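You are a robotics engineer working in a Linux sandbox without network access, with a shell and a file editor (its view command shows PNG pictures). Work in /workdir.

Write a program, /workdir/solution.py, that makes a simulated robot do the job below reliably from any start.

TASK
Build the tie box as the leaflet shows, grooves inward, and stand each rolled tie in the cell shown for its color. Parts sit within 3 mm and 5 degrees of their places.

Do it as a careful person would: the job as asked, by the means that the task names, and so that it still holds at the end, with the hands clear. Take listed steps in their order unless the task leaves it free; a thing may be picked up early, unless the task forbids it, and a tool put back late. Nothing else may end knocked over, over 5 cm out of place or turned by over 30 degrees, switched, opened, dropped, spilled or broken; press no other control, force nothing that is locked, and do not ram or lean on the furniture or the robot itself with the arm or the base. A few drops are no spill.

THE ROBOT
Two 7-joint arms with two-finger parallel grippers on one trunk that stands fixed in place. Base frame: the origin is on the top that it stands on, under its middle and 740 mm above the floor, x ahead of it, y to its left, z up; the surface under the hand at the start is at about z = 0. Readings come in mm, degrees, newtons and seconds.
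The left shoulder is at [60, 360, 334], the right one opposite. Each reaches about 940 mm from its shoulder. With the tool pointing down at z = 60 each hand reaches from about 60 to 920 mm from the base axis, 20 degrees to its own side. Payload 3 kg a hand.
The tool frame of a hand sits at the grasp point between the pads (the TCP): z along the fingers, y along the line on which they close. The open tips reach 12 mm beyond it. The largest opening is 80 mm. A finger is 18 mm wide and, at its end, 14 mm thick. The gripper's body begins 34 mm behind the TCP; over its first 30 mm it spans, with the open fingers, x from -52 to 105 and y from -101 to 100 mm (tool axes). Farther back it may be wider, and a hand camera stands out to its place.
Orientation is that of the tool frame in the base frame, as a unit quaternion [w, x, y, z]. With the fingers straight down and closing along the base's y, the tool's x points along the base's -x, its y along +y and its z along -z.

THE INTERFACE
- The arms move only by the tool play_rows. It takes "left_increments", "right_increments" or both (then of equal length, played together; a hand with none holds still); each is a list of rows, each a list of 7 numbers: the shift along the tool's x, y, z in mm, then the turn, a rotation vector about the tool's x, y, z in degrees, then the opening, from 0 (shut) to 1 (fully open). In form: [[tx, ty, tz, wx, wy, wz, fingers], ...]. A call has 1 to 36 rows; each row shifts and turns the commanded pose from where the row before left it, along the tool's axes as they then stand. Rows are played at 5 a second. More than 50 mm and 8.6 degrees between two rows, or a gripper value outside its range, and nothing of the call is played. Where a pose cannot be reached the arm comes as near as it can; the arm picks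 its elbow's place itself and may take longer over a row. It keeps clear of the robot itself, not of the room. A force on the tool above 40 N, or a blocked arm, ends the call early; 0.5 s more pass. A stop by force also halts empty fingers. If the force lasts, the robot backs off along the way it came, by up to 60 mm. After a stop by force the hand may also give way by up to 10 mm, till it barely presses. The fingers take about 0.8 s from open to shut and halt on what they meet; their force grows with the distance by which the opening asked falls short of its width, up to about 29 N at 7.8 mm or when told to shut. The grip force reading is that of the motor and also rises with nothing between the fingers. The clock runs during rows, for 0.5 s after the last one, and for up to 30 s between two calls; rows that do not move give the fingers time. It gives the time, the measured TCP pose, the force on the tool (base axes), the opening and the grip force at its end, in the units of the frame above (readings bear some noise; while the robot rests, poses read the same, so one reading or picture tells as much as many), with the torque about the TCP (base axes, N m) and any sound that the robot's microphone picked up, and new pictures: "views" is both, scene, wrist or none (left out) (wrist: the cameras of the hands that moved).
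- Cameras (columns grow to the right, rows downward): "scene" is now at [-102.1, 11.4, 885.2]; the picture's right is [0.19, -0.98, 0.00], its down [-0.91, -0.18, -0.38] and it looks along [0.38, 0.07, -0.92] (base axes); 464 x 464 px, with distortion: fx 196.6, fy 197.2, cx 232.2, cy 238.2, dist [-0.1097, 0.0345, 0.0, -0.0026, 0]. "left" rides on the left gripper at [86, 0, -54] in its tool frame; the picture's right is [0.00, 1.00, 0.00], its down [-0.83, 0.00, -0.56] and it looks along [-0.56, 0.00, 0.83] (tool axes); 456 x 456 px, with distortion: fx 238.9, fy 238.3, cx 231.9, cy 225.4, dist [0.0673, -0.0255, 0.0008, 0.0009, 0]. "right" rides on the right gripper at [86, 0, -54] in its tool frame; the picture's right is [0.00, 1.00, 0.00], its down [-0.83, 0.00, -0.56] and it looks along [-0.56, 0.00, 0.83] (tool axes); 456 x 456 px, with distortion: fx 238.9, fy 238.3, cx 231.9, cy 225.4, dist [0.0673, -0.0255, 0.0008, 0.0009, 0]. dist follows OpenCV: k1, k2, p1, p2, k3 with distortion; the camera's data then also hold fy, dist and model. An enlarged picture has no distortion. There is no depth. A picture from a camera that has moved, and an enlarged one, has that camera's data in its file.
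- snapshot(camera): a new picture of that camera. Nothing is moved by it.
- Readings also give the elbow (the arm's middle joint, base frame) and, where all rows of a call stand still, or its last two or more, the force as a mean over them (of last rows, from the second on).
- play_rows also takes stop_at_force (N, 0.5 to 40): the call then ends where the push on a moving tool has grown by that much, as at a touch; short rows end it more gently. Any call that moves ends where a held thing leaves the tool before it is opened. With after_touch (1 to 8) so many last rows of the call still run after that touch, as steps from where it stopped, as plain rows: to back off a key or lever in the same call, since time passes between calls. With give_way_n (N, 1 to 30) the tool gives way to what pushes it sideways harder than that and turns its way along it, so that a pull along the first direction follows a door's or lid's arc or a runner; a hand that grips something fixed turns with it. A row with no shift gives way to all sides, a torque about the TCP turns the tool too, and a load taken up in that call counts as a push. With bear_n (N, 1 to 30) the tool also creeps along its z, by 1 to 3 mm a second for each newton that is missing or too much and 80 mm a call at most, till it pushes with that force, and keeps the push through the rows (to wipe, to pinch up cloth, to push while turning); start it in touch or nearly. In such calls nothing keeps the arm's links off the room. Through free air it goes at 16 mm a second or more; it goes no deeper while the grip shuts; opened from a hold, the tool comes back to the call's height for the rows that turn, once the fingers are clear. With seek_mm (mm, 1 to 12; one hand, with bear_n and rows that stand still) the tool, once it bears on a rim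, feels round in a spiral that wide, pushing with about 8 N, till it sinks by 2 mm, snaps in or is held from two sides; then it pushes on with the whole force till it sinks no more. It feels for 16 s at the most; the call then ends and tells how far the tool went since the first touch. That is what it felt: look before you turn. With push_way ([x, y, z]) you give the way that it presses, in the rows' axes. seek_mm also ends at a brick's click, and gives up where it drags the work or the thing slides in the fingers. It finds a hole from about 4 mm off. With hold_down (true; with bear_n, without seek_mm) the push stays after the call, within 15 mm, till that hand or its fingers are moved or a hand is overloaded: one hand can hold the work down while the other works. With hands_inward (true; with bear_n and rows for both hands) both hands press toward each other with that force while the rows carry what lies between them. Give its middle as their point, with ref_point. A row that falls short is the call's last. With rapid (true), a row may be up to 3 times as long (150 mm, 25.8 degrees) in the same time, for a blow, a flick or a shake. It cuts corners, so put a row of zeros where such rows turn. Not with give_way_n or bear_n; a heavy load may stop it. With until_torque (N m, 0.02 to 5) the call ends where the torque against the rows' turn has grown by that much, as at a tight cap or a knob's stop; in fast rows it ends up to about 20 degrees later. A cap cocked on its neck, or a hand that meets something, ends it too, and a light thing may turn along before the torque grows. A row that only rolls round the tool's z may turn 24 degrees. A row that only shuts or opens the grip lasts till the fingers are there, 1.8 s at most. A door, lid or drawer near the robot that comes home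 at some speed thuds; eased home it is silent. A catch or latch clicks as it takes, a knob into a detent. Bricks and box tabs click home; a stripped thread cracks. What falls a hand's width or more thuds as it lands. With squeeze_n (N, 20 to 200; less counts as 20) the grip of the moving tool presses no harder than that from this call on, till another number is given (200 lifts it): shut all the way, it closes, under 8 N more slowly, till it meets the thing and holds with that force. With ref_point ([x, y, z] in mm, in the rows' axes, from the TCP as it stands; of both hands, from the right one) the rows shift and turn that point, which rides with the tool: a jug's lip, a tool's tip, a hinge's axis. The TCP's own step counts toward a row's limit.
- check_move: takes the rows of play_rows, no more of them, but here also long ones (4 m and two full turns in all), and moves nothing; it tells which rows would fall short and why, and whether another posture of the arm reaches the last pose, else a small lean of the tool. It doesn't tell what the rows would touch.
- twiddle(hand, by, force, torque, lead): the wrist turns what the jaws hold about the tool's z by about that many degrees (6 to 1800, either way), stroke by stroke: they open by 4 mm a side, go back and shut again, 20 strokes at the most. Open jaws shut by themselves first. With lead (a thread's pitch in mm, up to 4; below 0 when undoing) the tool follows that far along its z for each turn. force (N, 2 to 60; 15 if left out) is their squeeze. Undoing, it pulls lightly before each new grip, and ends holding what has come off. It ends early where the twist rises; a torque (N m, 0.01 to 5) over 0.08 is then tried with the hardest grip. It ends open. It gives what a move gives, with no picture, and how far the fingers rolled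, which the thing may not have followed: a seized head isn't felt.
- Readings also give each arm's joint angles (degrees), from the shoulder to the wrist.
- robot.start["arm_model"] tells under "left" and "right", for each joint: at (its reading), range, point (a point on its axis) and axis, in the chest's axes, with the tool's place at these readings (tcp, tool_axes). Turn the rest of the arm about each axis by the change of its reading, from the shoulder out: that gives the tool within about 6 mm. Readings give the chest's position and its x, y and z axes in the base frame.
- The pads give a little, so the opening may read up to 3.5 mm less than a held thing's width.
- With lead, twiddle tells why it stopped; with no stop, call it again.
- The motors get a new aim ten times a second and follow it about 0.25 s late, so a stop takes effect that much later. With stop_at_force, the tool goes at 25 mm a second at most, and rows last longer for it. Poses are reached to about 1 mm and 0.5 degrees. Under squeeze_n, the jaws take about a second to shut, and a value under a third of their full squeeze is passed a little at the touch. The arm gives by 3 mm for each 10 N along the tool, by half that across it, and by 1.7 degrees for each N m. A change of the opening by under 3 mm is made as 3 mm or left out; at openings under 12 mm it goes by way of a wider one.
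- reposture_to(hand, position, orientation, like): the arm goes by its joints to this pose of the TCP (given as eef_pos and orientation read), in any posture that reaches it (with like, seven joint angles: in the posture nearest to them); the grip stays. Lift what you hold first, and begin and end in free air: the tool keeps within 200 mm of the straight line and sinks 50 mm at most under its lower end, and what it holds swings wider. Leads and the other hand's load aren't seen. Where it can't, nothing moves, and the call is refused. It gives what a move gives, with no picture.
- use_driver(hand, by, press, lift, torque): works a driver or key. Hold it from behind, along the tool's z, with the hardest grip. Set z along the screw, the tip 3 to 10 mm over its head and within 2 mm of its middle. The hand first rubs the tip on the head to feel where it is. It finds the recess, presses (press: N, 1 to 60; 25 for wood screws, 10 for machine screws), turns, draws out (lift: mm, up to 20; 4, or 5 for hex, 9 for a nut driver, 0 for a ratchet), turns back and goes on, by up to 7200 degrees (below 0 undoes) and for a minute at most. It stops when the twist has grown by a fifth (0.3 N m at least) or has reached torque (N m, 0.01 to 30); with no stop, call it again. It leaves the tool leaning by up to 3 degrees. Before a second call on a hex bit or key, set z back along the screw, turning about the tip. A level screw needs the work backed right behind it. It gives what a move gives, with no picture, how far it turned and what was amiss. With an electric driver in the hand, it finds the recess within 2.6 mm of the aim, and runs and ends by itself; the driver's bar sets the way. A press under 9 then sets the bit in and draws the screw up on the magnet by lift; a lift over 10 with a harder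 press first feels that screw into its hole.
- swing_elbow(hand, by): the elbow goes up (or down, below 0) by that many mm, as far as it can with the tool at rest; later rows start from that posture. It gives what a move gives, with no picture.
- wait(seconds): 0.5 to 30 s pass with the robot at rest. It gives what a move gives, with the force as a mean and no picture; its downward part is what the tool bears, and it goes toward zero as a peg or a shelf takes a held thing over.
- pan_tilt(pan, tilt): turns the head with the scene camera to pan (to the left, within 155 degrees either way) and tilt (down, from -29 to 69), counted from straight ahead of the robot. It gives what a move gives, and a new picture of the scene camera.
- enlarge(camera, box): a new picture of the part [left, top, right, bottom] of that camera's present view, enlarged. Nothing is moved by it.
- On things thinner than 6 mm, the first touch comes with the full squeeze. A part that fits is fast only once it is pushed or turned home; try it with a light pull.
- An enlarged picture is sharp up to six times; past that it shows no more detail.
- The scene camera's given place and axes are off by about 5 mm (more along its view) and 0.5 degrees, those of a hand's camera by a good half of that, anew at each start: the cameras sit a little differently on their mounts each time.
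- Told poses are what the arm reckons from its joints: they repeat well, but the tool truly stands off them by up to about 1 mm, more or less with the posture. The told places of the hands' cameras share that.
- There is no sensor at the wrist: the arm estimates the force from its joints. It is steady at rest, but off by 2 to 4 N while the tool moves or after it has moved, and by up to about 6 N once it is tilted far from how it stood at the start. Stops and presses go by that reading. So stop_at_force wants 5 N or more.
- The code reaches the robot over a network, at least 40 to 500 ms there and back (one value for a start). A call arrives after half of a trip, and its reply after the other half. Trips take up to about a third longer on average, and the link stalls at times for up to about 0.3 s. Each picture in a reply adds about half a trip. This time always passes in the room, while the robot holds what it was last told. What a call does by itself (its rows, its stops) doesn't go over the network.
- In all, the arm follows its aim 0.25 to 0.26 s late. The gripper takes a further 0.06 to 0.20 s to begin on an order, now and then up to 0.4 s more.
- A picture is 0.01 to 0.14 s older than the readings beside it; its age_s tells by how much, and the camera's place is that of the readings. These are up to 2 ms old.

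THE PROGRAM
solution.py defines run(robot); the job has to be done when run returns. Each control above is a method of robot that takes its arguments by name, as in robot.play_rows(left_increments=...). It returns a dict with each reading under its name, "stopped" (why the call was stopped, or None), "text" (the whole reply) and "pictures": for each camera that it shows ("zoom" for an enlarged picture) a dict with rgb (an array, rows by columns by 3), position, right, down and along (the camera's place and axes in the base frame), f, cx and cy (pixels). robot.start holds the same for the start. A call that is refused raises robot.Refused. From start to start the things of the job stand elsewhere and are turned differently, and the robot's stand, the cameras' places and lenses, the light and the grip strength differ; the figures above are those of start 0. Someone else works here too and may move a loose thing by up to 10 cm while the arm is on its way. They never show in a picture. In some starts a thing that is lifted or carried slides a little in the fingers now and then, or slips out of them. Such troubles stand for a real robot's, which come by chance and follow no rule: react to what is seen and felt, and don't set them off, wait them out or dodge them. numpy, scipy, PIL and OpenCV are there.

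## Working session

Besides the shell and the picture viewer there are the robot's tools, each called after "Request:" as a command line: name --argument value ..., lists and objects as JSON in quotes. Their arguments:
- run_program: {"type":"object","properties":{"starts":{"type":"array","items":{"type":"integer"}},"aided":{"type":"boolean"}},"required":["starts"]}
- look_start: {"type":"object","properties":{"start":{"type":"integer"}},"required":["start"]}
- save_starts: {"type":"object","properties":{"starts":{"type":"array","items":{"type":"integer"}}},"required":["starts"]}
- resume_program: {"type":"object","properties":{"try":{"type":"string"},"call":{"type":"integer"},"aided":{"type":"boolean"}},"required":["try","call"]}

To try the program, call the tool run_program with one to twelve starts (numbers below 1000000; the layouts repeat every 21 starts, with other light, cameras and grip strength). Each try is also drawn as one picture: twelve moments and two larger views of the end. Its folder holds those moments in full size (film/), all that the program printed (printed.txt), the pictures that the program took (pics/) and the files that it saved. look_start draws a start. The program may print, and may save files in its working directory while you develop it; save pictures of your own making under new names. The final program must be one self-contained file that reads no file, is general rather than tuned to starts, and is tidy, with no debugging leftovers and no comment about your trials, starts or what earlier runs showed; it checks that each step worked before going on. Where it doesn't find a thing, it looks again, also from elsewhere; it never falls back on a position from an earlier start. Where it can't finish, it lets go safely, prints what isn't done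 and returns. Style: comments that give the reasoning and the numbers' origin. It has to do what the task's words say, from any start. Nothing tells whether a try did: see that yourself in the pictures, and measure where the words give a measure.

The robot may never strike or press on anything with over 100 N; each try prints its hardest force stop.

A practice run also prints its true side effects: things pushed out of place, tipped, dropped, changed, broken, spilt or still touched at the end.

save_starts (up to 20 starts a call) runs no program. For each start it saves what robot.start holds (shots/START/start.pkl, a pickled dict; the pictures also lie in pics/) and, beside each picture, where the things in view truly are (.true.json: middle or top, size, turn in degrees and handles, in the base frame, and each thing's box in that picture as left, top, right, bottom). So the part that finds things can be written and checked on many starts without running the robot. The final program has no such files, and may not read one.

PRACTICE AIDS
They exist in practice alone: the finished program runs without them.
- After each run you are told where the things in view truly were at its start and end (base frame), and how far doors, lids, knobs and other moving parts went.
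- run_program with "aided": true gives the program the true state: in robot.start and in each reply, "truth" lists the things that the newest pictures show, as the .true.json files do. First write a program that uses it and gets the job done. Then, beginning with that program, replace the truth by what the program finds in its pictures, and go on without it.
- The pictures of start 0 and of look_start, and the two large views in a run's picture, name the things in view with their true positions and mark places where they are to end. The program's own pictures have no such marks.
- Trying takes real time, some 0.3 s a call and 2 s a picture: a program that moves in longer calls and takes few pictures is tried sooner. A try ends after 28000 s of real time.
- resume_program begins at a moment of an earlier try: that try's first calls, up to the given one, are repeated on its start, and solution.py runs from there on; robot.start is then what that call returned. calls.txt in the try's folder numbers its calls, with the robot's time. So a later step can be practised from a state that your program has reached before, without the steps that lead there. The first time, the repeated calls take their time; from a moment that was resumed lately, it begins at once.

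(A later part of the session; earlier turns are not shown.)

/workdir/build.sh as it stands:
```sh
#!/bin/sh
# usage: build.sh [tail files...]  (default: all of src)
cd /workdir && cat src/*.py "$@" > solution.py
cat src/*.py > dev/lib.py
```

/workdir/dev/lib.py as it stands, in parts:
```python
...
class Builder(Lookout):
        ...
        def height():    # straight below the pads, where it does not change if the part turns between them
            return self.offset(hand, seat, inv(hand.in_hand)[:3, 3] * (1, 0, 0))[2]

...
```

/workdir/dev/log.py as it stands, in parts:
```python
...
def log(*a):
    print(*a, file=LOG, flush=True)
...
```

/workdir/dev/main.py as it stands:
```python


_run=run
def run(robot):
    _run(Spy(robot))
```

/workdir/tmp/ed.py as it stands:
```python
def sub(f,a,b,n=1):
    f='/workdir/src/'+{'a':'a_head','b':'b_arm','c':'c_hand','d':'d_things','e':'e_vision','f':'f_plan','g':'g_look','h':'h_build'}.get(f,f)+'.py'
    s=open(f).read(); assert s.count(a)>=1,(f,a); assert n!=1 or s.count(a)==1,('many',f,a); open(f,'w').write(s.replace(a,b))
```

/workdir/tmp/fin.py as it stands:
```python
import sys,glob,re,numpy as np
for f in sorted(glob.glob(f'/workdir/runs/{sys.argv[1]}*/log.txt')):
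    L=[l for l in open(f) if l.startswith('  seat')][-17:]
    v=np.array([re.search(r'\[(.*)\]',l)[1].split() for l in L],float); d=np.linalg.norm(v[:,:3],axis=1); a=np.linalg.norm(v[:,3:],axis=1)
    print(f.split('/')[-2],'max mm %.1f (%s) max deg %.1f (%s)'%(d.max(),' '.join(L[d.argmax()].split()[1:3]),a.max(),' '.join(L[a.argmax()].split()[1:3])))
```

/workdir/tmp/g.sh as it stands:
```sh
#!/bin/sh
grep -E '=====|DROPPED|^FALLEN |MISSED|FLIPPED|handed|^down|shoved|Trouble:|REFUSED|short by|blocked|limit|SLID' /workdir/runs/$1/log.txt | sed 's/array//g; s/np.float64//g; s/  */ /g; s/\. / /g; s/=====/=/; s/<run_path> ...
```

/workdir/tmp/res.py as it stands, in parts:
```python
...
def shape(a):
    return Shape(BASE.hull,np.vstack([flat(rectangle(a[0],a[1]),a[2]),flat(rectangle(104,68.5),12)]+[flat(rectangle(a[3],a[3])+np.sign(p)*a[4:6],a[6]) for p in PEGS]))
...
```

```bash
cd /workdir && python tmp/fin.py 044; tmp/g.sh 044_start94 170 | sed -n '/DROPPED/,/= long divider/p' | head -24; echo; grep -n 'does not go home' -B32 runs/044_start95/log.txt | grep -E 'PECK|LOWER|SEEK|ends|=====' | cut -c1-200 | tail -12
```

```text
044_start84 max mm 1.8 (corner post) max deg 0.5 (corner post)
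044_start85 max mm 1.2 (long divider) max deg 2.9 (corner post)
044_start86 max mm 1.2 (long wall) max deg 2.6 (corner post)
044_start87 max mm 1.6 (purple tie) max deg 0.8 (corner post)
044_start88 max mm 1.4 (corner post) max deg 1.6 (corner post)
044_start89 max mm 1.5 (white tie) max deg 1.4 (corner post)
044_start90 max mm 1.1 (purple tie) max deg 0.4 (corner post)
044_start91 max mm 1.8 (purple tie) max deg 1.7 (corner post)
044_start92 max mm 1.1 (purple tie) max deg 2.2 (corner post)
044_start93 max mm 1.1 (green tie) max deg 0.5 (corner post)
044_start94 max mm 1.6 (corner post) max deg 1.9 (corner post)
044_start95 max mm 1.4 (blue tie) max deg 1.1 (corner post)
DROPPED short wall [371.8 509.6 129 ]
FALLEN short wall 0.35 False
FALLEN short wall 0.32 (([407.03, 475.02, 26.04]), ([0 , 1 , 0.01]), (-8.376602386054927))
= set aside short wall None
= set aside cross divider ('left', 35, ([15., 0., 36.]), ([-0.17, 0 , -0.98]))
= set down cross divider left [ 420 -140.] -90.00000000000001 tilt 0
down [ 0.18 -0.76 -0.15] [ 1.2 -1.2 1 ]
= set aside short wall ('left', 112, ([-36.33, 11.7 , 25 ]), ([-0.5 , -0.87, 0 ]))
Trouble: cannot hand the short wall over
= set down short wall left [ 572.5 -161.65] -149.99999999999997 tilt 90
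down [ 0.49 -0.37 -0.87] [1.4 0.2 0.5]
= set aside short wall ('right', 83, ([36.33, 9.2 , 25 ]), ([ 0., -1., 0.]))
= hand over right 84 [ 40.08 29.28 1.83 100.97 10.19 108.83 100 ] [ 72.59 -14.38 -6.05 147.68 -38.18 57.1 31 ] [289.83 18.02 254.64]
 handed 0.91 1340 [-0.17 -0.33 -0.05 -0.96 -0.05 -0.13]
= set down short wall left [ 560 -140.] 29.999999999999996 tilt 0
down [ 0.12 -0.64 0.08] [ 0.6 -1.4 1.1]
= short wall right 1 lean 0 [-19.5 0 40 ] [-108.5 0 ] [ 26 19 -3 132 2 29 -188.] [68 40 -1 90 1 50 73.]
= long divider left 51 lean 30 [-20.5 0 36 ] [0 0.] [-21 9 -2 145 -22 53 -20.] [ 48 -8 -4 163 -33 49 -26.]

787-SEEK 6.3 [-1.7 -0.3  3. ] None
790-  ends [-7.69 -2.6   2.88 -7.78 -4.49  7.33]
793-LOWER 8.2 [-3.8  1.   0.2] True
796-  ends [-0.65 -1.04  7.76 -0.65 -1.18  8.23]
798-SEEK 7.7 [ 1.6 11.3  7. ] None
801-  ends [ 0.88 -6.9   6.08  0.77 -1.97  8.12]
804-LOWER 8.6 [-0.2  4.5 -0.5] True
807-  ends [ 2.22 -1.34  6.47  2.18 -0.36  9.3 ]
809-SEEK 7.6 [ 0.   1.5 -1.9] stopped in row 3 (left hand): it sank and bears again, or is held from two sides; the commanded pose is now the measured one
812-  ends [ 1.24 -1.79  3.26  1.11 -0.62  8.99]
```

```bash
cd /workdir && sed -n 700,900p runs/044_start95/log.txt | grep -vE ' pic | rep |SNAP|hover' | sed 's/[a-z]* joints allow[^]]*]//; s/ T \[[^]]*\]//; s/  */ /g' | grep -vE '^#.* rows' | cut -c1-150 | head -110
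```

```text
 load 0.98 508 [ 0.07 0.42 0.04 0.02 -0.64 -0.04] -0.1 
 box 0.88 1972 [ 0.03 0.14 0.09 0.02 -0.02 0.01] z 0.46 tilt 0.19
PECK short wall [66.5 0. 0. ] (0, 0) [-0.23 0.04 2.97] [ 0.44 0.23 -4.76] IN [-0.1 1.1 -1.2]
 load 1.00 520 [ 0.02 0.43 0.03 0.02 -0.68 -0.04] -0.1 
 box 0.87 2000 [-0.14 0.07 0.09 0.05 0.01 0.01] z 0.55 tilt 0.14
 load 0.98 476 [-0.01 0.43 -0.01 0.01 -1.48 -0.01] -0.1 
 box 0.93 2188 [ 0.33 -0.24 -0.39 -0.02 -0.04 -0.02] z 0.16 tilt 0.17
PECK short wall [-66.5 -0. -0. ] (0, 0) [0.55 0.16 2.85] [ 1.63 0.48 -6.98] IN [-0.6 1.9 -0.6]
LOWER 0.2 [ 1.3 0.1 -0.3] True
 box 0.87 2756 [-0.32 -0.19 -0.03 0.04 0.02 0.01] z 0.14 tilt 0.12
 seat short wall 1.00 True [ 0.06 -0.24 -0. 0. 0. 0.25]
 box 0.91 4136 [ 0.59 0.83 -0.74 -0.01 0.01 -0.12] z -0.74 tilt 0.02
 seat corner post 0.93 True [-0.31 -0.26 -0. -0. 0. 0.6 ]
 seat corner post 0.91 True [-0.35 -0.17 0. -0. 0. -0.36]
 seat corner post 0.96 True [-0.41 -0.34 -0. -0. -0. -0.24]
 seat corner post 0.89 True [-0.53 -0.54 0. -0. -0. -0.6 ]
 seat long wall 0.99 True [ 0.04 0.11 -0. 0.01 -0. -0.2 ]
 seat long wall 0.99 True [ 0.15 -0.03 -0. 0.01 0. 0.02]
 seat short wall 1.00 True [ 0.49 -0.2 0. -0. 0. 0.3 ]
===== short wall left 128 lean 30 [33.5 0. 40. ] [-108.5 0. ] [ 54. 0. -67. 155. -9. 54. -8.] [ 56. -15. 1. 169. -23. 52. -20.]
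rack 0.9673202614379085 [ 0.01 0.32 0. -0. 0. -0. ]
 locate short wall 1.00 True [307.23 449.43] [0.11 0.04 0.07]
gripped 9.1 [-0.09 0.35 0.41 0.05 0.16 -0.07] [1.6 4.3 1.3]
 load 0.95 672 [ 0.01 0.4 -0. 0.07 0.19 -0.1 ] None 
 box 0.86 1732 [ 1.01 0.93 -0.59 -0.01 0.1 -0.03] z -0.59 tilt 0.10
 load 0.95 676 [ 0.01 0.42 -0.01 0.07 0.03 -0.11] 0.2 
 box 0.91 1772 [-0.16 -0.23 0.1 -0. 0. -0.02] z -0.49 tilt 0.10
 load 0.96 680 [ 0.01 0.42 -0. 0.08 -0.01 -0.12] 0.2 
 box 0.91 1756 [-0.11 0.06 -0.12 0.01 -0.01 -0.06] z -0.61 tilt 0.10
PECK short wall [66.5 0. 0. ] (0, 0) [-0.66 0. 2.34] [ 0.16 0.08 -4.99] IN [ 1.2 1. -0.3]
 load 0.93 660 [ 0.01 0.42 -0.01 0.08 0.02 -0.12] 0.2 
 box 0.88 1708 [ 0.01 0.22 0.04 -0.01 -0. -0.01] z -0.57 tilt 0.09
 load 0.94 664 [ 0.01 0.42 -0.01 0.07 -0.1 -0.11] 0.2 
 box 0.88 1772 [ 0.29 -0.04 -0.76 0.01 -0.01 0.05] z -1.33 tilt 0.08
PECK short wall [-66.5 -0. -0. ] (0, 0) [-0.33 -0.2 2.3 ] [-0.49 -0.09 -5.5 ] IN [ 0.7 2.2 -1.3]
LOWER 1.3 [0.6 1.9 0.5] True
 load 1.00 636 [ 0.02 0.4 -0.03 0.07 -0.72 -0.1 ] 0.2 
 ends [ 0.09 0.06 -0.06 0.07 -0.56 1.78]
SEEK 0.5 [-3.7 2. 7.7] None
 load 0.44 268 [ 0. -0.07 -0. 0.12 -5.51 -0.21] 0.2 
 load 0.63 392 [ 2.8 0.02 -3.43 0.15 -10.69 -0.26] 0.2 SLID
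 ends [ 6.31 1.73 -12.5 4.08 -2.82 11.32]
LOWER 7.4 [ 0.9 3. -2. ] True
 load 0.99 648 [-0.01 0.32 0.02 0.11 3.78 -0.11] 0 
 ends [-1.23 0.73 5.17 -1.27 -0.87 8.09]
SEEK 6.3 [-1.7 -0.3 3. ] None
 load 1.00 612 [-0.02 0.35 0.03 -0.02 3.58 0.04] 0 
 ends [-7.69 -2.6 2.88 -7.78 -4.49 7.33]
LOWER 8.2 [-3.8 1. 0.2] True
 load 0.99 628 [-0.02 0.35 0.02 -0. 3.4 0.02] 0 
 ends [-0.65 -1.04 7.76 -0.65 -1.18 8.23]
SEEK 7.7 [ 1.6 11.3 7. ] None
 load 0.89 568 [-0.03 0.62 0.03 -0.31 2.7 0.39] 0 
 ends [ 0.88 -6.9 6.08 0.77 -1.97 8.12]
LOWER 8.6 [-0.2 4.5 -0.5] True
 load 0.99 636 [-0.02 0.31 0.03 0.04 1.32 -0.03] 0 
 ends [ 2.22 -1.34 6.47 2.18 -0.36 9.3 ]
SEEK 7.6 [ 0. 1.5 -1.9] stopped in row 3 (left hand): it sank and bears again, or is held from two sides; the commanded pose is now the measured one
 load 0.99 624 [-0.02 0.3 0.03 0.04 0.95 -0.03] 0 
 ends [ 1.24 -1.79 3.26 1.11 -0.62 8.99]
TROUBLE Traceback (most recent call last):
 File "solution.py", line 2125, in insert
 self.lower(hand, seat)
 ~~~~~~~~~~^^^^^^^^^^^^
 File "solution.py", line 2110, in lower
 raise Trouble(f'the {hand.held.name} does not go home')
<run_path>.Trouble: the short wall does not go home

===== set down short wall left [520. -60.] -149.99999999999997 tilt 0
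 load 0.86 668 [-0.03 0.32 0.04 0.01 1.56 0. ] 0 
down [ 0.46 -1.17 5.06] [0.5 2.9 0.1]
 locate short wall 1.00 True [525.29 -56.95] [-6.18 -1.3 0.38]
 box 0.87 4348 [-6.61 4.17 0.19 0.09 0.16 0.72] z -1.13 tilt 0.26
 seat corner post 0.97 True [-0.3 -0.3 -0. -0.01 -0. -0.56]
 seat corner post 0.94 True [-0.68 -0.17 0. 0.01 0. 0.36]
 seat corner post 0.93 True [-0.35 -0.46 -0. 0.01 -0. 1.25]
 seat corner post 0.85 True [ 0.01 -0.71 0. -0. 0. -0.28]
 seat long wall 0.72 True [ 0.25 -0.04 0. 0. 0. 0.35]
 seat long wall 0.98 True [-0.5 0.04 -0. 0.01 -0. -0.14]
 seat short wall 1.00 True [ 0.28 -0.11 0. -0. -0. 0.02]
===== short wall right 0 lean 0 [19.5 0. 40. ] [-108.5 0. ] [ 31. 20. 3. 130. -2. 30. -176.] [ 74. 23. -0. 120. 0. 37. -191.]
 locate short wall 0.98 True [526.57 -55.87] [-1.64 -0.28 0.04]
gripped 9.1 [-0.22 0.27 -0.1 0. 0. 0.16] [0.6 1. 3. ]
 load 0.91 708 [-0. 0.13 -0.03 0. -0.35 0.01] None 
 box 0.90 1936 [ 0.41 0.44 -0.54 -0.01 -0.02 0.12] z -0.54 tilt 0.02
 load 0.96 752 [-0.04 0.22 -0.02 0. -0.51 -0.06] -0.3 
 box 0.91 2128 [ 0.05 -0.23 -0.17 -0.1 0.05 -0.05] z -0.71 tilt 0.11
 load 0.98 764 [-0.03 0.18 -0.03 0. -0.46 -0.04] -0.3 
 box 0.90 2084 [-0.28 0.19 -0.01 0.04 0.02 -0.01] z -0.72 tilt 0.08
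PECK short wall [66.5 0. 0. ] (0, 0) [-0.1 -0.04 2.22] [ 0.3 -0.18 -5.65] IN [ 1. -0.3 0.9]
 load 0.97 756 [ 0.03 0.18 -0.03 0. -0.41 -0.04] -0.3 
 box 0.89 1720 [ 0.32 0.05 -0.13 0.05 0.01 -0.02] z -0.85 tilt 0.05
 load 0.92 720 [ 0.02 0.2 -0.05 0. -0.52 -0.05] -0.3 
 box 0.86 1636 [ 0.03 0.53 0.27 0.12 -0.04 -0.05] z -0.58 tilt 0.11
PECK short wall [-66.5 -0. -0. ] (0, 0) [ 0.13 -0.13 3.17] [ 0.61 -0.39 -6.33] IN [ 0.5 -1.5 0.7]
LOWER 0.5 [-1.3 -4. 5.1] False
 box 0.87 2936 [-0.16 -0.63 0.39 -0.05 0.08 -0.01] z -0.19 tilt 0.11
 seat short wall 0.98 True [-0.54 0.04 -0. -0. -0. 0.08]
```

```bash
cd /workdir && cat > tmp/low.py <<'E'
import glob,re,collections,numpy as np
H=collections.defaultdict(list)
for f in sorted(glob.glob('runs/03[2-9]_*/log.txt')+glob.glob('runs/04*/log.txt')):
    name=None; seq=[]
    def flush():
        if seq:
            H[name].append(float(seq[0][1:]))
            if len(seq)>1: print(f.split('/')[1],name,' '.join(seq))
    for l in open(f):
        if l.startswith('====='):
            flush(); seq=[]; name=' '.join(l.split()[1:3]); name='tie' if name.endswith('tie') else name
        elif l.startswith(('LOWER','SEEK')): seq.append(l[0]+l.split()[1])
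    flush()
for n,v in H.items():
    v=np.array(v); print(n,len(v),np.percentile(v[v<3],[0,1,10,50,90,99,100]).round(1),np.sort(v[v>=1.2]))
E
python tmp/low.py
```

```text
033_start44 corner post L1.3 S0.9
033_start61 short wall L1.2 S-0.5
034_start42 corner post L1.2 S0.7
034_start47 long divider L3.8 S-0.1
034_start54 long wall L6.1 S0.2
034_start54 cross divider L1.8 S0.8
034_start60 corner post L1.4 S1.5 L1.1
034_start60 short wall L1.8 S-0.5
035_start45 cross divider L21.6 S-0.3
042_start20 short wall L54.5 S0.3
042_start41 corner post L1.2 S1.2
043_start76 cross divider L43.3 S-0.6
043_start82 short wall L1.3 S0.2
043_start83 short wall L1.4 S0.1
044_start84 cross divider L23.4 S-0.4
044_start86 long wall L1.4 S-0.5
044_start87 cross divider L22.2 S-0.1
044_start94 cross divider L20.4 S-1.0
044_start95 short wall L1.3 S0.5 L7.4 S6.3 L8.2 S7.7 L8.6 S7.6
corner post 192 [-0.4 -0.4  0.   0.5  0.9  1.2  1.4] [1.2 1.2 1.2 1.3 1.4]
long wall 95 [-0.7 -0.6 -0.2  0.2  0.7  1.1  1.4] [1.4 5.2 6.1]
short wall 97 [-0.6 -0.5 -0.1  0.3  0.8  1.4  1.8] [ 1.2  1.2  1.3  1.3  1.4  1.8 54.5]
long divider 47 [-0.6 -0.6 -0.4  0.   0.4  0.7  0.7] [3.8]
cross divider 92 [-0.7 -0.6 -0.3  0.   0.5  1.   1.8] [ 1.8 20.4 21.6 22.2 23.4 43.3]
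tie 276 [-1.  -0.8 -0.5 -0.   0.4  0.7  0.8] []
```

```bash
cd /workdir/tmp && cat > e2.py <<'E'
from ed import sub
sub('h','''        for attempt in range(4):
            slowly''','''        for near_enough in 2, 2.5, 3.2, 4.2:    # the height is measured to about 1.5 mm, and worse once the part has been pushed about
            slowly''')
sub('h','''(10 if shape.round else 1.2 + attempt)''','''(10 if shape.round else near_enough)''')
sub('h','''if height() < 1.2 + attempt:''','''if height() < near_enough:''')
E
python e2.py; cd ..; ./build.sh dev/log.py dev/main.py
```

```text
(no output)
```

Request:
run_program --starts '[96,97,98,99,100,101,102,103,104,105,106,107]'

```text
start 96: the program ran to its end; ended at 1014 s after 671 calls; force stops 0; side effects: none; picture: runs/045_start96/film.png
truly, at the start (base frame, mm): tie box base middle [234.0, 97.0, 16.0], turned -65.0 degrees; corner post middle [224.0, -184.0, 30.0], turned 23.0 degrees; corner post middle [430.0, -36.0, 30.0], turned 3.0 degrees; corner post middle [181.0, -120.0, 30.0], turned -56.0 degrees; corner post middle [78.0, -168.0, 30.0], turned 36.0 degrees; long wall middle [369.0, 515.0, 33.0], turned -30.0 degrees; long wall middle [351.0, 484.0, 33.0], turned -30.0 degrees; long divider middle [334.0, 453.0, 31.0], turned -30.0 degrees; short wall middle [316.0, 421.0, 33.0], turned -30.0 degrees; short wall middle [298.0, 390.0, 33.0], turned -30.0 degrees; cross divider middle [280.0, 359.0, 31.0], turned -30.0 degrees; cross divider middle [262.0, 328.0, 31.0], turned -30.0 degrees; red silk tie middle [373.0, -199.0, 38.0], turned 81.0 degrees; blue silk tie middle [247.0, -109.0, 38.0], turned 165.0 degrees; yellow silk tie middle [416.0, -319.0, 38.0],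 turned -160.0 degrees; green silk tie middle [119.0, -232.0, 38.0], turned -2.0 degrees
truly, at the end (base frame, mm): tie box base middle [234.0, 97.0, 16.0], turned -65.0 degrees; corner post middle [212.0, -32.0, 48.0], turned 24.0 degrees; corner post middle [123.0, 166.0, 48.0], turned -66.0 degrees; corner post middle [345.0, 28.0, 48.0], turned 115.0 degrees; corner post middle [255.0, 227.0, 48.0], turned -156.0 degrees; long wall middle [300.0, 128.0, 43.0], turned 114.0 degrees; long wall middle [168.0, 68.0, 43.0], turned -66.0 degrees; long divider middle [233.0, 98.0, 41.0], turned -66.0 degrees; short wall middle [278.0, -2.0, 43.0], turned 24.0 degrees; short wall middle [188.0, 196.0, 43.0], turned -156.0 degrees; cross divider middle [219.0, 131.0, 41.0], turned 25.0 degrees; cross divider middle [248.0, 66.0, 41.0], turned 24.0 degrees; red silk tie middle [172.0, 147.0, 56.0], turned 30.0 degrees; blue silk tie middle [201.0, 83.0, 56.0], turned 114.0 degrees; yellow silk tie middle [231.0, 18.0, 56.0], turned -46.0 degrees; green silk tie middle [236.0, 177.0, 56.0], turned -52.0 degrees
the right arm cannot go there: it falls short; looking again
The box is built and each tie stands in its cell.

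start 97: the program ran to its end; ended at 1590 s after 1036 calls; force stops 1, the hardest at 41 N; side effects: none; picture: runs/045_start97/film.png
truly, at the start (base frame, mm): tie box base middle [274.0, 122.0, 16.0], turned -92.0 degrees; corner post middle [19.0, -138.0, 30.0], turned -123.0 degrees; corner post middle [375.0, -275.0, 30.0], turned -170.0 degrees; corner post middle [228.0, -284.0, 30.0], turned -48.0 degrees; corner post middle [370.0, -346.0, 30.0], turned -130.0 degrees; long wall middle [318.0, 503.0, 33.0], turned -23.0 degrees; long wall middle [304.0, 470.0, 33.0], turned -23.0 degrees; long divider middle [290.0, 436.0, 31.0], turned -23.0 degrees; short wall middle [277.0, 403.0, 33.0], turned -23.0 degrees; short wall middle [263.0, 370.0, 33.0], turned -23.0 degrees; cross divider middle [249.0, 337.0, 31.0], turned -23.0 degrees; cross divider middle [235.0, 304.0, 31.0], turned -23.0 degrees; red silk tie middle [491.0, -210.0, 38.0], turned -175.0 degrees; blue silk tie middle [299.0, -93.0, 38.0], turned 140.0 degrees; yellow silk tie middle [174.0, -152.0, 38.0], turned 73.0 degrees; green silk tie middle [45.0, 107.0, 38.0], turned 104.0 degrees
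truly, at the end (base frame, mm): tie box base middle [274.0, 119.0, 16.0], turned -92.0 degrees; corner post middle [351.0, 225.0, 48.0], turned 178.0 degrees; corner post middle [197.0, 13.0, 48.0], turned -4.0 degrees; corner post middle [342.0, 8.0, 48.0], turned 89.0 degrees; corner post middle [204.0, 230.0, 48.0], turned -90.0 degrees; long wall middle [200.0, 122.0, 43.0], turned -92.0 degrees; long wall middle [347.0, 117.0, 43.0], turned 88.0 degrees; long divider middle [273.0, 120.0, 41.0], turned -93.0 degrees; short wall middle [269.0, 10.0, 43.0], turned -2.0 degrees; short wall middle [278.0, 228.0, 43.0], turned 178.0 degrees; cross divider middle [275.0, 156.0, 41.0], turned -2.0 degrees; cross divider middle [272.0, 85.0, 41.0], turned -2.0 degrees; red silk tie middle [240.0, 191.0, 56.0], turned -57.0 degrees; blue silk tie middle [237.0, 121.0, 56.0], turned -43.0 degrees; yellow silk tie middle [235.0, 50.0, 56.0], turned -155.0 degrees; green silk tie middle [311.0, 189.0, 56.0], turned 101.0 degrees
the long wall has turned in the fingers; looking again
the long wall has turned in the fingers; looking again
the left arm was stopped: stopped in row 3 (left hand): the force on the tool passed its limit at 41 N (the readings are from after the stop); the commanded pose is now the measured one; looking again
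the left arm cannot go there: it falls short; looking again
The box is built and each tie stands in its cell.

start 98: the program ran to its end; ended at 1486 s after 906 calls; force stops 0; side effects: none; picture: runs/045_start98/film.png
truly, at the start (base frame, mm): tie box base middle [287.0, 195.0, 16.0], turned -76.0 degrees; corner post middle [93.0, 26.0, 30.0], turned 114.0 degrees; corner post middle [393.0, -112.0, 30.0], turned 72.0 degrees; corner post middle [70.0, -205.0, 30.0], turned -127.0 degrees; corner post middle [337.0, -275.0, 30.0], turned -3.0 degrees; long wall middle [279.0, 626.0, 33.0], turned -3.0 degrees; long wall middle [278.0, 590.0, 33.0], turned -3.0 degrees; long divider middle [276.0, 554.0, 31.0], turned -3.0 degrees; short wall middle [274.0, 518.0, 33.0], turned -3.0 degrees; short wall middle [272.0, 482.0, 33.0], turned -3.0 degrees; cross divider middle [270.0, 446.0, 31.0], turned -3.0 degrees; cross divider middle [268.0, 410.0, 31.0], turned -3.0 degrees; red silk tie middle [60.0, 120.0, 38.0], turned 87.0 degrees; blue silk tie middle [-27.0, -113.0, 38.0], turned 131.0 degrees; yellow silk tie middle [243.0, -15.0, 38.0], turned 85.0 degrees; green silk tie middle [106.0, -107.0, 38.0], turned 78.0 degrees
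truly, at the end (base frame, mm): tie box base middle [274.0, 99.0, 16.0], turned -75.0 degrees; corner post middle [231.0, -25.0, 48.0], turned 15.0 degrees; corner post middle [176.0, 185.0, 48.0], turned -76.0 degrees; corner post middle [317.0, 222.0, 48.0], turned -165.0 degrees; corner post middle [373.0, 12.0, 48.0], turned 105.0 degrees; long wall middle [280.0, 628.0, 33.0], turned -3.0 degrees; long wall middle [277.0, 592.0, 33.0], turned -3.0 degrees; long divider middle [480.0, -238.0, 23.0], turned -180.0 degrees; short wall middle [343.0, -339.0, 25.0], turned 120.0 degrees; short wall middle [520.0, 562.0, 25.0], turned 120.0 degrees; cross divider middle [261.0, -100.0, 23.0], turned 0.0 degrees; cross divider middle [580.0, -79.0, 23.0], turned -120.0 degrees; red silk tie middle [60.0, 120.0, 38.0], turned 87.0 degrees; blue silk tie middle [-27.0, -113.0, 38.0], turned 131.0 degrees; yellow silk tie middle [321.0, -180.0, 38.0], turned -155.0 degrees; green silk tie middle [106.0, -107.0, 38.0], turned 78.0 degrees
the left arm was stopped: stopped in row 4 (left hand): the held thing left the tool; the commanded pose is now the measured one; looking again
the left arm was stopped: stopped in row 4 (left hand): the held thing left the tool; the commanded pose is now the measured one; looking again
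the left arm was stopped: stopped in row 4 (left hand): the held thing left the tool; the commanded pose is now the measured one; looking again
Giving up: no part has gone in for a long time.  Not done: 2 x long wall, 2 x short wall, 1 x long divider, 2 x cross divider, 1 x green tie, 1 x purple tie, 1 x white tie, 1 x red tie, 1 x blue tie, 1 x yellow tie.

start 99: the program ran to its end; ended at 961 s after 631 calls; force stops 0; side effects: none; picture: runs/045_start99/film.png
truly, at the start (base frame, mm): tie box base middle [290.0, 200.0, 16.0], turned -90.0 degrees; corner post middle [421.0, 15.0, 30.0], turned 43.0 degrees; corner post middle [439.0, 178.0, 30.0], turned 24.0 degrees; corner post middle [124.0, -98.0, 30.0], turned 60.0 degrees; corner post middle [116.0, 73.0, 30.0], turned 114.0 degrees; long wall middle [302.0, 608.0, 33.0], turned -26.0 degrees; long wall middle [286.0, 575.0, 33.0], turned -26.0 degrees; long divider middle [270.0, 543.0, 31.0], turned -26.0 degrees; short wall middle [254.0, 511.0, 33.0], turned -26.0 degrees; short wall middle [238.0, 479.0, 33.0], turned -26.0 degrees; red silk tie middle [316.0, -3.0, 38.0], turned 44.0 degrees; blue silk tie middle [464.0, -198.0, 38.0], turned 4.0 degrees; yellow silk tie middle [209.0, -116.0, 38.0], turned 6.0 degrees; green silk tie middle [216.0, -2.0, 38.0], turned 17.0 degrees; purple silk tie middle [354.0, -102.0, 38.0], turned 76.0 degrees; white silk tie middle [113.0, 141.0, 38.0], turned 100.0 degrees
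truly, at the end (base frame, mm): tie box base middle [320.0, 171.0, 16.0], turned -90.0 degrees; corner post middle [247.0, 280.0, 48.0], turned -90.0 degrees; corner post middle [393.0, 280.0, 48.0], turned -180.0 degrees; corner post middle [393.0, 63.0, 48.0], turned 89.0 degrees; corner post middle [246.0, 63.0, 48.0], turned 0.0 degrees; long wall middle [393.0, 171.0, 43.0], turned 90.0 degrees; long wall middle [246.0, 171.0, 43.0], turned -90.0 degrees; long divider middle [320.0, 171.0, 41.0], turned -90.0 degrees; short wall middle [320.0, 280.0, 43.0], turned 180.0 degrees; short wall middle [319.0, 63.0, 43.0], turned 0.0 degrees; cross divider middle [319.0, 135.0, 41.0], turned 0.0 degrees; cross divider middle [320.0, 207.0, 41.0], turned 0.0 degrees; red silk tie middle [284.0, 242.0, 56.0], turned 88.0 degrees; blue silk tie middle [284.0, 171.0, 56.0], turned -11.0 degrees; yellow silk tie middle [284.0, 101.0, 56.0], turned -24.0 degrees; green silk tie middle [355.0, 242.0, 56.0], turned 32.0 degrees
The box is built and each tie stands in its cell.

start 100: the program ran to its end; ended at 1063 s after 713 calls; force stops 0; side effects: none; picture: runs/045_start100/film.png
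truly, at the start (base frame, mm): tie box base middle [222.0, 293.0, 16.0], turned 89.0 degrees; corner post middle [189.0, 84.0, 30.0], turned -173.0 degrees; corner post middle [81.0, 184.0, 30.0], turned -16.0 degrees; corner post middle [349.0, -211.0, 30.0], turned 60.0 degrees; corner post middle [137.0, -161.0, 30.0], turned -132.0 degrees; long wall middle [262.0, 676.0, 33.0], turned 16.0 degrees; long wall middle [272.0, 641.0, 33.0], turned 16.0 degrees; long divider middle [282.0, 606.0, 31.0], turned 16.0 degrees; short wall middle [292.0, 572.0, 33.0], turned 16.0 degrees; short wall middle [302.0, 537.0, 33.0], turned 16.0 degrees; cross divider middle [311.0, 503.0, 31.0], turned 16.0 degrees; cross divider middle [321.0, 468.0, 31.0], turned 16.0 degrees; red silk tie middle [417.0, -91.0, 38.0], turned -95.0 degrees; blue silk tie middle [272.0, 85.0, 38.0], turned -52.0 degrees; yellow silk tie middle [227.0, -21.0, 38.0], turned -37.0 degrees; green silk tie middle [428.0, 11.0, 38.0], turned -107.0 degrees
truly, at the end (base frame, mm): tie box base middle [275.0, 148.0, 16.0], turned 86.0 degrees; corner post middle [209.0, 262.0, 48.0], turned -95.0 degrees; corner post middle [194.0, 45.0, 48.0], turned -3.0 degrees; corner post middle [355.0, 251.0, 48.0], turned 176.0 degrees; corner post middle [340.0, 35.0, 48.0], turned 86.0 degrees; long wall middle [347.0, 143.0, 43.0], turned 86.0 degrees; long wall middle [201.0, 153.0, 43.0], turned -94.0 degrees; long divider middle [274.0, 148.0, 41.0], turned -94.0 degrees; short wall middle [267.0, 40.0, 43.0], turned -4.0 degrees; short wall middle [282.0, 257.0, 43.0], turned 176.0 degrees; cross divider middle [277.0, 184.0, 41.0], turned -4.0 degrees; cross divider middle [272.0, 113.0,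 41.0], turned -4.0 degrees; red silk tie middle [304.0, 74.0, 56.0], turned -9.0 degrees; blue silk tie middle [310.0, 146.0, 56.0], turned 109.0 degrees; yellow silk tie middle [314.0, 217.0, 56.0], turned 34.0 degrees; green silk tie middle [234.0, 80.0, 56.0], turned 29.0 degrees
The box is built and each tie stands in its cell.

start 101: the program ran to its end; ended at 976 s after 667 calls; force stops 0; side effects: none; picture: runs/045_start101/film.png
truly, at the start (base frame, mm): tie box base middle [319.0, 154.0, 16.0], turned -90.0 degrees; corner post middle [187.0, -70.0, 30.0], turned 50.0 degrees; corner post middle [143.0, 26.0, 30.0], turned -178.0 degrees; corner post middle [257.0, -163.0, 30.0], turned -168.0 degrees; corner post middle [549.0, -185.0, 30.0], turned 34.0 degrees; long wall middle [362.0, 542.0, 33.0], turned -21.0 degrees; long wall middle [349.0, 508.0, 33.0], turned -21.0 degrees; long divider middle [336.0, 475.0, 31.0], turned -21.0 degrees; short wall middle [324.0, 441.0, 33.0], turned -21.0 degrees; short wall middle [311.0, 408.0, 33.0], turned -21.0 degrees; cross divider middle [298.0, 374.0, 31.0], turned -21.0 degrees; cross divider middle [285.0, 340.0, 31.0], turned -21.0 degrees; red silk tie middle [161.0, -252.0, 38.0], turned 94.0 degrees; blue silk tie middle [164.0, 92.0, 38.0], turned 31.0 degrees; yellow silk tie middle [412.0, -399.0, 38.0], turned 114.0 degrees; green silk tie middle [187.0, -378.0, 38.0], turned -2.0 degrees
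truly, at the end (base frame, mm): tie box base middle [319.0, 154.0, 16.0], turned -90.0 degrees; corner post middle [392.0, 46.0, 48.0], turned 91.0 degrees; corner post middle [245.0, 262.0, 48.0], turned -93.0 degrees; corner post middle [246.0, 46.0, 48.0], turned 0.0 degrees; corner post middle [391.0, 263.0, 48.0], turned -178.0 degrees; long wall middle [392.0, 154.0, 43.0], turned 90.0 degrees; long wall middle [245.0, 154.0, 43.0], turned -90.0 degrees; long divider middle [318.0, 154.0, 41.0], turned -90.0 degrees; short wall middle [319.0, 46.0, 43.0], turned 0.0 degrees; short wall middle [318.0, 262.0, 43.0], turned -180.0 degrees; cross divider middle [319.0, 189.0, 41.0], turned 0.0 degrees; cross divider middle [318.0, 119.0, 41.0], turned -180.0 degrees; red silk tie middle [282.0, 225.0, 56.0], turned -41.0 degrees; blue silk tie middle [282.0, 153.0, 56.0], turned 137.0 degrees; yellow silk tie middle [283.0, 82.0, 56.0], turned 129.0 degrees; green silk tie middle [354.0, 224.0, 56.0], turned 10.0 degrees
The box is built and each tie stands in its cell.

start 102: the program ran to its end; ended at 1108 s after 647 calls; force stops 0; side effects: none; picture: runs/045_start102/film.png
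truly, at the start (base frame, mm): tie box base middle [319.0, 204.0, 16.0], turned -99.0 degrees; corner post middle [315.0, -49.0, 30.0], turned 90.0 degrees; corner post middle [416.0, -280.0, 30.0], turned 66.0 degrees; corner post middle [173.0, 145.0, 30.0], turned -100.0 degrees; corner post middle [164.0, -240.0, 30.0], turned -146.0 degrees; long wall middle [317.0, 603.0, 33.0], turned -22.0 degrees; long wall middle [303.0, 570.0, 33.0], turned -22.0 degrees; long divider middle [290.0, 537.0, 31.0], turned -22.0 degrees; short wall middle [276.0, 503.0, 33.0], turned -22.0 degrees; short wall middle [262.0, 470.0, 33.0], turned -22.0 degrees; cross divider middle [249.0, 437.0, 31.0], turned -22.0 degrees; cross divider middle [235.0, 404.0, 31.0], turned -22.0 degrees; red silk tie middle [232.0, -33.0, 38.0], turned -37.0 degrees; blue silk tie middle [396.0, -24.0, 38.0], turned -131.0 degrees; yellow silk tie middle [498.0, -247.0, 38.0], turned -180.0 degrees; green silk tie middle [399.0, -195.0, 38.0], turned 161.0 degrees
truly, at the end (base frame, mm): tie box base middle [302.0, 180.0, 16.0], turned -99.0 degrees; corner post middle [246.0, 299.0, 48.0], turned -99.0 degrees; corner post middle [357.0, 62.0, 48.0], turned 81.0 degrees; corner post middle [390.0, 276.0, 48.0], turned 171.0 degrees; corner post middle [213.0, 84.0, 48.0], turned -8.0 degrees; long wall middle [373.0, 169.0, 43.0], turned 81.0 degrees; long wall middle [229.0, 191.0, 43.0], turned -99.0 degrees; long divider middle [301.0, 180.0, 41.0], turned -99.0 degrees; short wall middle [317.0, 288.0, 43.0], turned 171.0 degrees; short wall middle [285.0, 73.0, 43.0], turned -9.0 degrees; cross divider middle [296.0, 145.0, 41.0], turned -9.0 degrees; cross divider middle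 [307.0, 215.0, 41.0], turned -9.0 degrees; red silk tie middle [276.0, 256.0, 56.0], turned -165.0 degrees; blue silk tie middle [267.0, 185.0, 56.0], turned 25.0 degrees; yellow silk tie middle [256.0, 115.0, 56.0], turned 51.0 degrees; green silk tie middle [347.0, 245.0, 56.0], turned -163.0 degrees
The box is built and each tie stands in its cell.

start 103: the program ran to its end; ended at 982 s after 707 calls; force stops 0; side effects: none; picture: runs/045_start103/film.png
truly, at the start (base frame, mm): tie box base middle [330.0, 212.0, 16.0], turned -91.0 degrees; corner post middle [59.0, -242.0, 30.0], turned 6.0 degrees; corner post middle [88.0, -40.0, 30.0], turned 161.0 degrees; corner post middle [335.0, -221.0, 30.0], turned -41.0 degrees; corner post middle [312.0, 26.0, 30.0], turned 139.0 degrees; long wall middle [286.0, 634.0, 33.0], turned 15.0 degrees; long wall middle [295.0, 599.0, 33.0], turned 15.0 degrees; long divider middle [304.0, 564.0, 31.0], turned 15.0 degrees; short wall middle [314.0, 530.0, 33.0], turned 15.0 degrees; short wall middle [323.0, 495.0, 33.0], turned 15.0 degrees; cross divider middle [333.0, 460.0, 31.0], turned 15.0 degrees; cross divider middle [342.0, 425.0, 31.0], turned 15.0 degrees; red silk tie middle [353.0, -97.0, 38.0], turned 73.0 degrees; blue silk tie middle [160.0, 277.0, 38.0], turned -111.0 degrees; yellow silk tie middle [571.0, -195.0, 38.0], turned -172.0 degrees; green silk tie middle [433.0, 26.0, 38.0], turned 19.0 degrees
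truly, at the end (base frame, mm): tie box base middle [330.0, 212.0, 16.0], turned -91.0 degrees; corner post middle [260.0, 322.0, 48.0], turned -94.0 degrees; corner post middle [406.0, 319.0, 48.0], turned 179.0 degrees; corner post middle [401.0, 102.0, 48.0], turned 89.0 degrees; corner post middle [254.0, 105.0, 48.0], turned -1.0 degrees; long wall middle [404.0, 210.0, 43.0], turned 89.0 degrees; long wall middle [256.0, 213.0, 43.0], turned -91.0 degrees; long divider middle [330.0, 212.0, 41.0], turned -92.0 degrees; short wall middle [333.0, 321.0, 43.0], turned 179.0 degrees; short wall middle [327.0, 103.0, 43.0], turned -1.0 degrees; cross divider middle [329.0, 176.0, 41.0], turned -1.0 degrees; cross divider middle [331.0, 247.0, 41.0], turned -1.0 degrees; red silk tie middle [296.0, 284.0, 56.0], turned -3.0 degrees; blue silk tie middle [294.0, 213.0, 56.0], turned 143.0 degrees; yellow silk tie middle [292.0, 141.0, 56.0], turned -83.0 degrees; green silk tie middle [367.0, 282.0, 56.0], turned 3.0 degrees
the left arm cannot go there: it found no way there; nothing moved; looking again
the right arm cannot go there: it found no way there; nothing moved; looking again
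The box is built and each tie stands in its cell.

start 104: the program ran to its end; ended at 1121 s after 782 calls; force stops 0; side effects: none; picture: runs/045_start104/film.png
truly, at the start (base frame, mm): tie box base middle [233.0, 252.0, 16.0], turned -88.0 degrees; corner post middle [60.0, 215.0, 30.0], turned -10.0 degrees; corner post middle [398.0, 258.0, 30.0], turned 86.0 degrees; corner post middle [414.0, 149.0, 30.0], turned 116.0 degrees; corner post middle [50.0, 137.0, 30.0], turned 52.0 degrees; long wall middle [182.0, 673.0, 33.0], turned -25.0 degrees; long wall middle [167.0, 640.0, 33.0], turned -25.0 degrees; long divider middle [151.0, 608.0, 31.0], turned -25.0 degrees; short wall middle [136.0, 575.0, 33.0], turned -25.0 degrees; short wall middle [120.0, 543.0, 33.0], turned -25.0 degrees; cross divider middle [105.0, 510.0, 31.0], turned -25.0 degrees; cross divider middle [90.0, 478.0, 31.0], turned -25.0 degrees; red silk tie middle [314.0, 7.0, 38.0], turned -71.0 degrees; blue silk tie middle [404.0, -127.0, 38.0], turned -30.0 degrees; yellow silk tie middle [64.0, -98.0, 38.0], turned 48.0 degrees; green silk tie middle [257.0, -172.0, 38.0], turned 40.0 degrees
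truly, at the end (base frame, mm): tie box base middle [293.0, 109.0, 16.0], turned -91.0 degrees; corner post middle [221.0, 219.0, 48.0], turned -91.0 degrees; corner post middle [218.0, 2.0, 48.0], turned 0.0 degrees; corner post middle [364.0, -1.0, 48.0], turned 89.0 degrees; corner post middle [367.0, 216.0, 48.0], turned 179.0 degrees; long wall middle [366.0, 108.0, 43.0], turned 89.0 degrees; long wall middle [219.0, 110.0, 43.0], turned -91.0 degrees; long divider middle [292.0, 109.0, 41.0], turned 89.0 degrees; short wall middle [294.0, 218.0, 43.0], turned 179.0 degrees; short wall middle [291.0, 0.0, 43.0], turned -1.0 degrees; cross divider middle [292.0, 73.0, 41.0], turned 179.0 degrees; cross divider middle [293.0, 145.0, 41.0], turned 179.0 degrees; red silk tie middle [258.0, 180.0, 56.0], turned -42.0 degrees; blue silk tie middle [257.0, 110.0, 56.0], turned -31.0 degrees; yellow silk tie middle [256.0, 39.0, 56.0], turned 122.0 degrees; green silk tie middle [328.0, 180.0, 56.0], turned -6.0 degrees
the right arm cannot go there: it falls short; looking again
The box is built and each tie stands in its cell.

start 105: the program ran to its end; ended at 1287 s after 778 calls; force stops 0; side effects: none; picture: runs/045_start105/film.png
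truly, at the start (base frame, mm): tie box base middle [250.0, 160.0, 16.0], turned -88.0 degrees; corner post middle [451.0, -249.0, 30.0], turned 171.0 degrees; corner post middle [42.0, 163.0, 30.0], turned -38.0 degrees; corner post middle [506.0, -265.0, 30.0], turned 143.0 degrees; corner post middle [431.0, -12.0, 30.0], turned 69.0 degrees; long wall middle [268.0, 572.0, 33.0], turned 24.0 degrees; long wall middle [283.0, 539.0, 33.0], turned 24.0 degrees; long divider middle [298.0, 506.0, 31.0], turned 24.0 degrees; short wall middle [312.0, 474.0, 33.0], turned 24.0 degrees; short wall middle [327.0, 441.0, 33.0], turned 24.0 degrees; cross divider middle [342.0, 408.0, 31.0], turned 24.0 degrees; cross divider middle [357.0, 375.0, 31.0], turned 24.0 degrees; red silk tie middle [372.0, -37.0, 38.0], turned -178.0 degrees; blue silk tie middle [214.0, -342.0, 38.0], turned 130.0 degrees; yellow silk tie middle [200.0, -96.0, 38.0], turned 9.0 degrees; green silk tie middle [351.0, -130.0, 38.0], turned 119.0 degrees
truly, at the end (base frame, mm): tie box base middle [273.0, 131.0, 16.0], turned -86.0 degrees; corner post middle [339.0, 244.0, 48.0], turned -174.0 degrees; corner post middle [193.0, 234.0, 48.0], turned -87.0 degrees; corner post middle [354.0, 27.0, 48.0], turned 94.0 degrees; corner post middle [208.0, 17.0, 48.0], turned 4.0 degrees; long wall middle [347.0, 135.0, 43.0], turned 94.0 degrees; long wall middle [200.0, 125.0, 43.0], turned -86.0 degrees; long divider middle [275.0, 129.0, 41.0], turned -86.0 degrees; short wall middle [267.0, 239.0, 43.0], turned -176.0 degrees; short wall middle [281.0, 22.0, 43.0], turned 4.0 degrees; cross divider middle [273.0, 164.0, 41.0], turned 4.0 degrees; cross divider middle [277.0, 94.0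, 41.0], turned 4.0 degrees; red silk tie middle [233.0, 199.0, 56.0], turned 83.0 degrees; blue silk tie middle [238.0, 127.0, 56.0], turned -32.0 degrees; yellow silk tie middle [243.0, 57.0, 56.0], turned -62.0 degrees; green silk tie middle [305.0, 203.0, 56.0], turned 33.0 degrees
the left arm was stopped: stopped (left hand): the held thing left the tool; the commanded pose is now the measured one; looking again
the left arm was stopped: stopped in row 4 (left hand): the held thing left the tool; the commanded pose is now the measured one; looking again
the left arm was stopped: stopped in row 4 (left hand): the held thing left the tool; the commanded pose is now the measured one; looking again
the right arm was stopped: stopped in row 3 (right hand): the held thing left the tool; the commanded pose is now the measured one; looking again
The box is built and each tie stands in its cell.

start 106: the program ran to its end; ended at 1220 s after 804 calls; force stops 0; side effects: none; picture: runs/045_start106/film.png
truly, at the start (base frame, mm): tie box base middle [248.0, 124.0, 16.0], turned -113.0 degrees; corner post middle [271.0, -78.0, 30.0], turned -92.0 degrees; corner post middle [399.0, -108.0, 30.0], turned -172.0 degrees; corner post middle [94.0, -98.0, 30.0], turned 119.0 degrees; corner post middle [231.0, -146.0, 30.0], turned -16.0 degrees; long wall middle [276.0, 550.0, 33.0], turned -9.0 degrees; long wall middle [271.0, 515.0, 33.0], turned -9.0 degrees; long divider middle [265.0, 479.0, 31.0], turned -9.0 degrees; short wall middle [259.0, 444.0, 33.0], turned -9.0 degrees; short wall middle [254.0, 408.0, 33.0], turned -9.0 degrees; cross divider middle [248.0, 372.0, 31.0], turned -9.0 degrees; cross divider middle [242.0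, 337.0, 31.0], turned -9.0 degrees; red silk tie middle [515.0, -304.0, 38.0], turned -62.0 degrees; blue silk tie middle [261.0, -331.0, 38.0], turned -110.0 degrees; yellow silk tie middle [415.0, -275.0, 38.0], turned 18.0 degrees; green silk tie middle [444.0, -43.0, 38.0], turned -171.0 degrees
truly, at the end (base frame, mm): tie box base middle [284.0, 144.0, 16.0], turned -114.0 degrees; corner post middle [174.0, 74.0, 48.0], turned -22.0 degrees; corner post middle [260.0, 273.0, 48.0], turned -114.0 degrees; corner post middle [394.0, 214.0, 48.0], turned 158.0 degrees; corner post middle [308.0, 15.0, 48.0], turned 64.0 degrees; long wall middle [216.0, 174.0, 43.0], turned -114.0 degrees; long wall middle [352.0, 115.0, 43.0], turned 66.0 degrees; long divider middle [285.0, 144.0, 41.0], turned -114.0 degrees; short wall middle [328.0, 244.0, 43.0], turned 156.0 degrees; short wall middle [241.0, 45.0, 43.0], turned -24.0 degrees; cross divider middle [271.0, 111.0, 41.0], turned -24.0 degrees; cross divider middle [299.0, 177.0, 41.0], turned -24.0 degrees; red silk tie middle [279.0, 224.0, 56.0], turned 79.0 degrees; blue silk tie middle [252.0, 158.0, 56.0], turned 151.0 degrees; yellow silk tie middle [224.0, 94.0, 56.0], turned -51.0 degrees; green silk tie middle [345.0, 196.0, 56.0], turned 91.0 degrees
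the left arm was stopped: stopped in row 3 (left hand): the held thing left the tool; the commanded pose is now the measured one; looking again
the left arm cannot go there: it falls short; looking again
The box is built and each tie stands in its cell.

start 107: the program ran to its end; ended at 843 s after 661 calls; force stops 0; side effects: none; picture: runs/045_start107/film.png
truly, at the start (base frame, mm): tie box base middle [281.0, 215.0, 16.0], turned -97.0 degrees; corner post middle [419.0, 96.0, 30.0], turned 21.0 degrees; corner post middle [44.0, 165.0, 30.0], turned 89.0 degrees; corner post middle [301.0, -216.0, 30.0], turned 149.0 degrees; corner post middle [405.0, -29.0, 30.0], turned -80.0 degrees; long wall middle [360.0, 601.0, 33.0], turned -34.0 degrees; long wall middle [340.0, 571.0, 33.0], turned -34.0 degrees; long divider middle [320.0, 541.0, 31.0], turned -34.0 degrees; short wall middle [299.0, 511.0, 33.0], turned -34.0 degrees; short wall middle [279.0, 481.0, 33.0], turned -34.0 degrees; cross divider middle [259.0, 452.0, 31.0], turned -34.0 degrees; cross divider middle [239.0, 422.0, 31.0], turned -34.0 degrees; red silk tie middle [234.0, -325.0, 38.0], turned 16.0 degrees; blue silk tie middle [104.0, -47.0, 38.0], turned -120.0 degrees; yellow silk tie middle [268.0, -111.0, 38.0], turned -99.0 degrees; green silk tie middle [161.0, -160.0, 38.0], turned -88.0 degrees
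truly, at the end (base frame, mm): tie box base middle [312.0, 187.0, 16.0], turned -95.0 degrees; corner post middle [395.0, 289.0, 48.0], turned 174.0 degrees; corner post middle [229.0, 86.0, 48.0], turned -5.0 degrees; corner post middle [375.0, 72.0, 48.0], turned 82.0 degrees; corner post middle [250.0, 302.0, 48.0], turned -96.0 degrees; long wall middle [385.0, 181.0, 43.0], turned 85.0 degrees; long wall middle [239.0, 194.0, 43.0], turned -95.0 degrees; long divider middle [311.0, 187.0, 41.0], turned -95.0 degrees; short wall middle [302.0, 79.0, 43.0], turned -5.0 degrees; short wall middle [322.0, 295.0, 43.0], turned 175.0 degrees; cross divider middle [308.0, 151.0, 41.0], turned 175.0 degrees; cross divider middle [315.0, 223.0, 41.0], turned -5.0 degrees; red silk tie middle [284.0, 261.0, 56.0], turned -50.0 degrees; blue silk tie middle [276.0, 190.0, 56.0], turned -125.0 degrees; yellow silk tie middle [270.0, 120.0, 56.0], turned -119.0 degrees; green silk tie middle [352.0, 255.0, 56.0], turned 174.0 degrees
The box is built and each tie stands in its cell.
```

```bash
cd /workdir; python tmp/fin.py 045 | awk '{printf "%s %s/%s; ", $1,$4,$9}'; echo; tmp/g.sh 045_start98 120 | grep -v '^down' | sed -n '/= long wall/,$p' | head -48
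```

```text
045_start100 1.0/1.3; 045_start101 1.8/2.8; 045_start102 1.0/0.7; 045_start103 1.1/2.0; 045_start104 1.0/0.4; 045_start105 1.3/2.0; 045_start106 1.4/2.8; 045_start107 1.6/2.9; 045_start96 1.6/0.2; 045_start97 1.4/1.9; 045_start98 0.7/0.4; 045_start99 1.0/0.7; 
= long wall left 53 lean 10 [30 0 40.] [ 0 73.] [-57 -2 14 164 35 13 100.] [ 48 -6 -10 160 -12 35 -26.]
Trouble: the left arm was stopped: stopped in row 4 (left hand): the held thing left the tool; the commanded pose is now
DROPPED long wall [310.1 623 110.6]
FALLEN long wall 0.19 (([280.49, 621.87, 33 ]), ([0 , 0.26, 0.97]), (-2.9773686203821406))
= set aside long wall None
= set aside long wall None
= set aside long divider ('left', 68, ([-94.5, 0 , 37 ]), ([ 0., -0., -1.]))
= set down long divider left [ 480 -240.] 0.0 tilt 0
= set aside long wall None
= set aside long wall None
= set aside short wall ('left', 74, ([19.5, 0 , 40 ]), ([-0.17, 0 , -0.98]))
= set down short wall left [ 340 -340.] 119.99999999999999 tilt 0
= set aside long wall None
= set aside long wall None
= set aside short wall ('left', 69, ([33.5, 0 , 40 ]), ([-0.5 , 0 , -0.87]))
= set down short wall left [560 480.] 119.99999999999999 tilt 0
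= set aside long wall None
= set aside long wall None
= set aside cross divider ('left', 71, ([15., 0., 36.]), ([ 0., 0., -1.]))
= set down cross divider left [ 260 -100.] 0.0 tilt 0
#368 reposture_to REFUSED it found no way there; nothing moved [ -66.3 4.65 50.07 149.01 102.14 -4.37 -113.22]
= set aside long wall None
= set aside long wall None
= set aside cross divider ('left', 58, ([-15., 0., 36.]), ([ 0., 0., -1.]))
= set down cross divider left [580 -80.] 59.99999999999999 tilt 0
#402 reposture_to REFUSED it found no way there; nothing moved [ -52.86 -9.17 31.7 138.88 120.05 25.32 -116.86]
= set aside long wall None
= set aside long wall None
= set aside short wall ('left', 48, ([54.5, 0 , 41 ]), ([ 0., -0., -1.]))
= set down short wall left [520 560.] 90.0 tilt 0
= set aside long wall None
= set aside long wall None
= set aside short wall ('left', 0, ([19.5, 0 , 40 ]), ([ 0., 0., -1.]))
= set down short wall left [520 560.] -120.00000000000001 tilt 0
= set aside long wall None
= set aside long wall None
= set aside short wall ('left', 0, ([19.5, 0 , 40 ]), ([ 0., 0., -1.]))
Trouble: the left arm was stopped: stopped in row 4 (left hand): the held thing left the tool; the commanded pose is now
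DROPPED short wall [509.9 542.7 103.8]
FALLEN short wall 0.35 (([514.57, 555.5 , 25 ]), ([-0., -0., 1.]), (-120.60104730805438))
= set aside long wall None
= set aside long wall None
= set aside short wall ('left', 0, ([19.5, 0 , 40 ]), ([ 0., 0., -1.]))
= set down short wall left [520 560.] 119.99999999999999 tilt 0
= set aside long wall None
= set aside long wall None
= set aside short wall ('left', 0, ([19.5, 0 , 40 ]), ([ 0., 0., -1.]))
= set down short wall left [520 560.] 119.99999999999999 tilt 0
```

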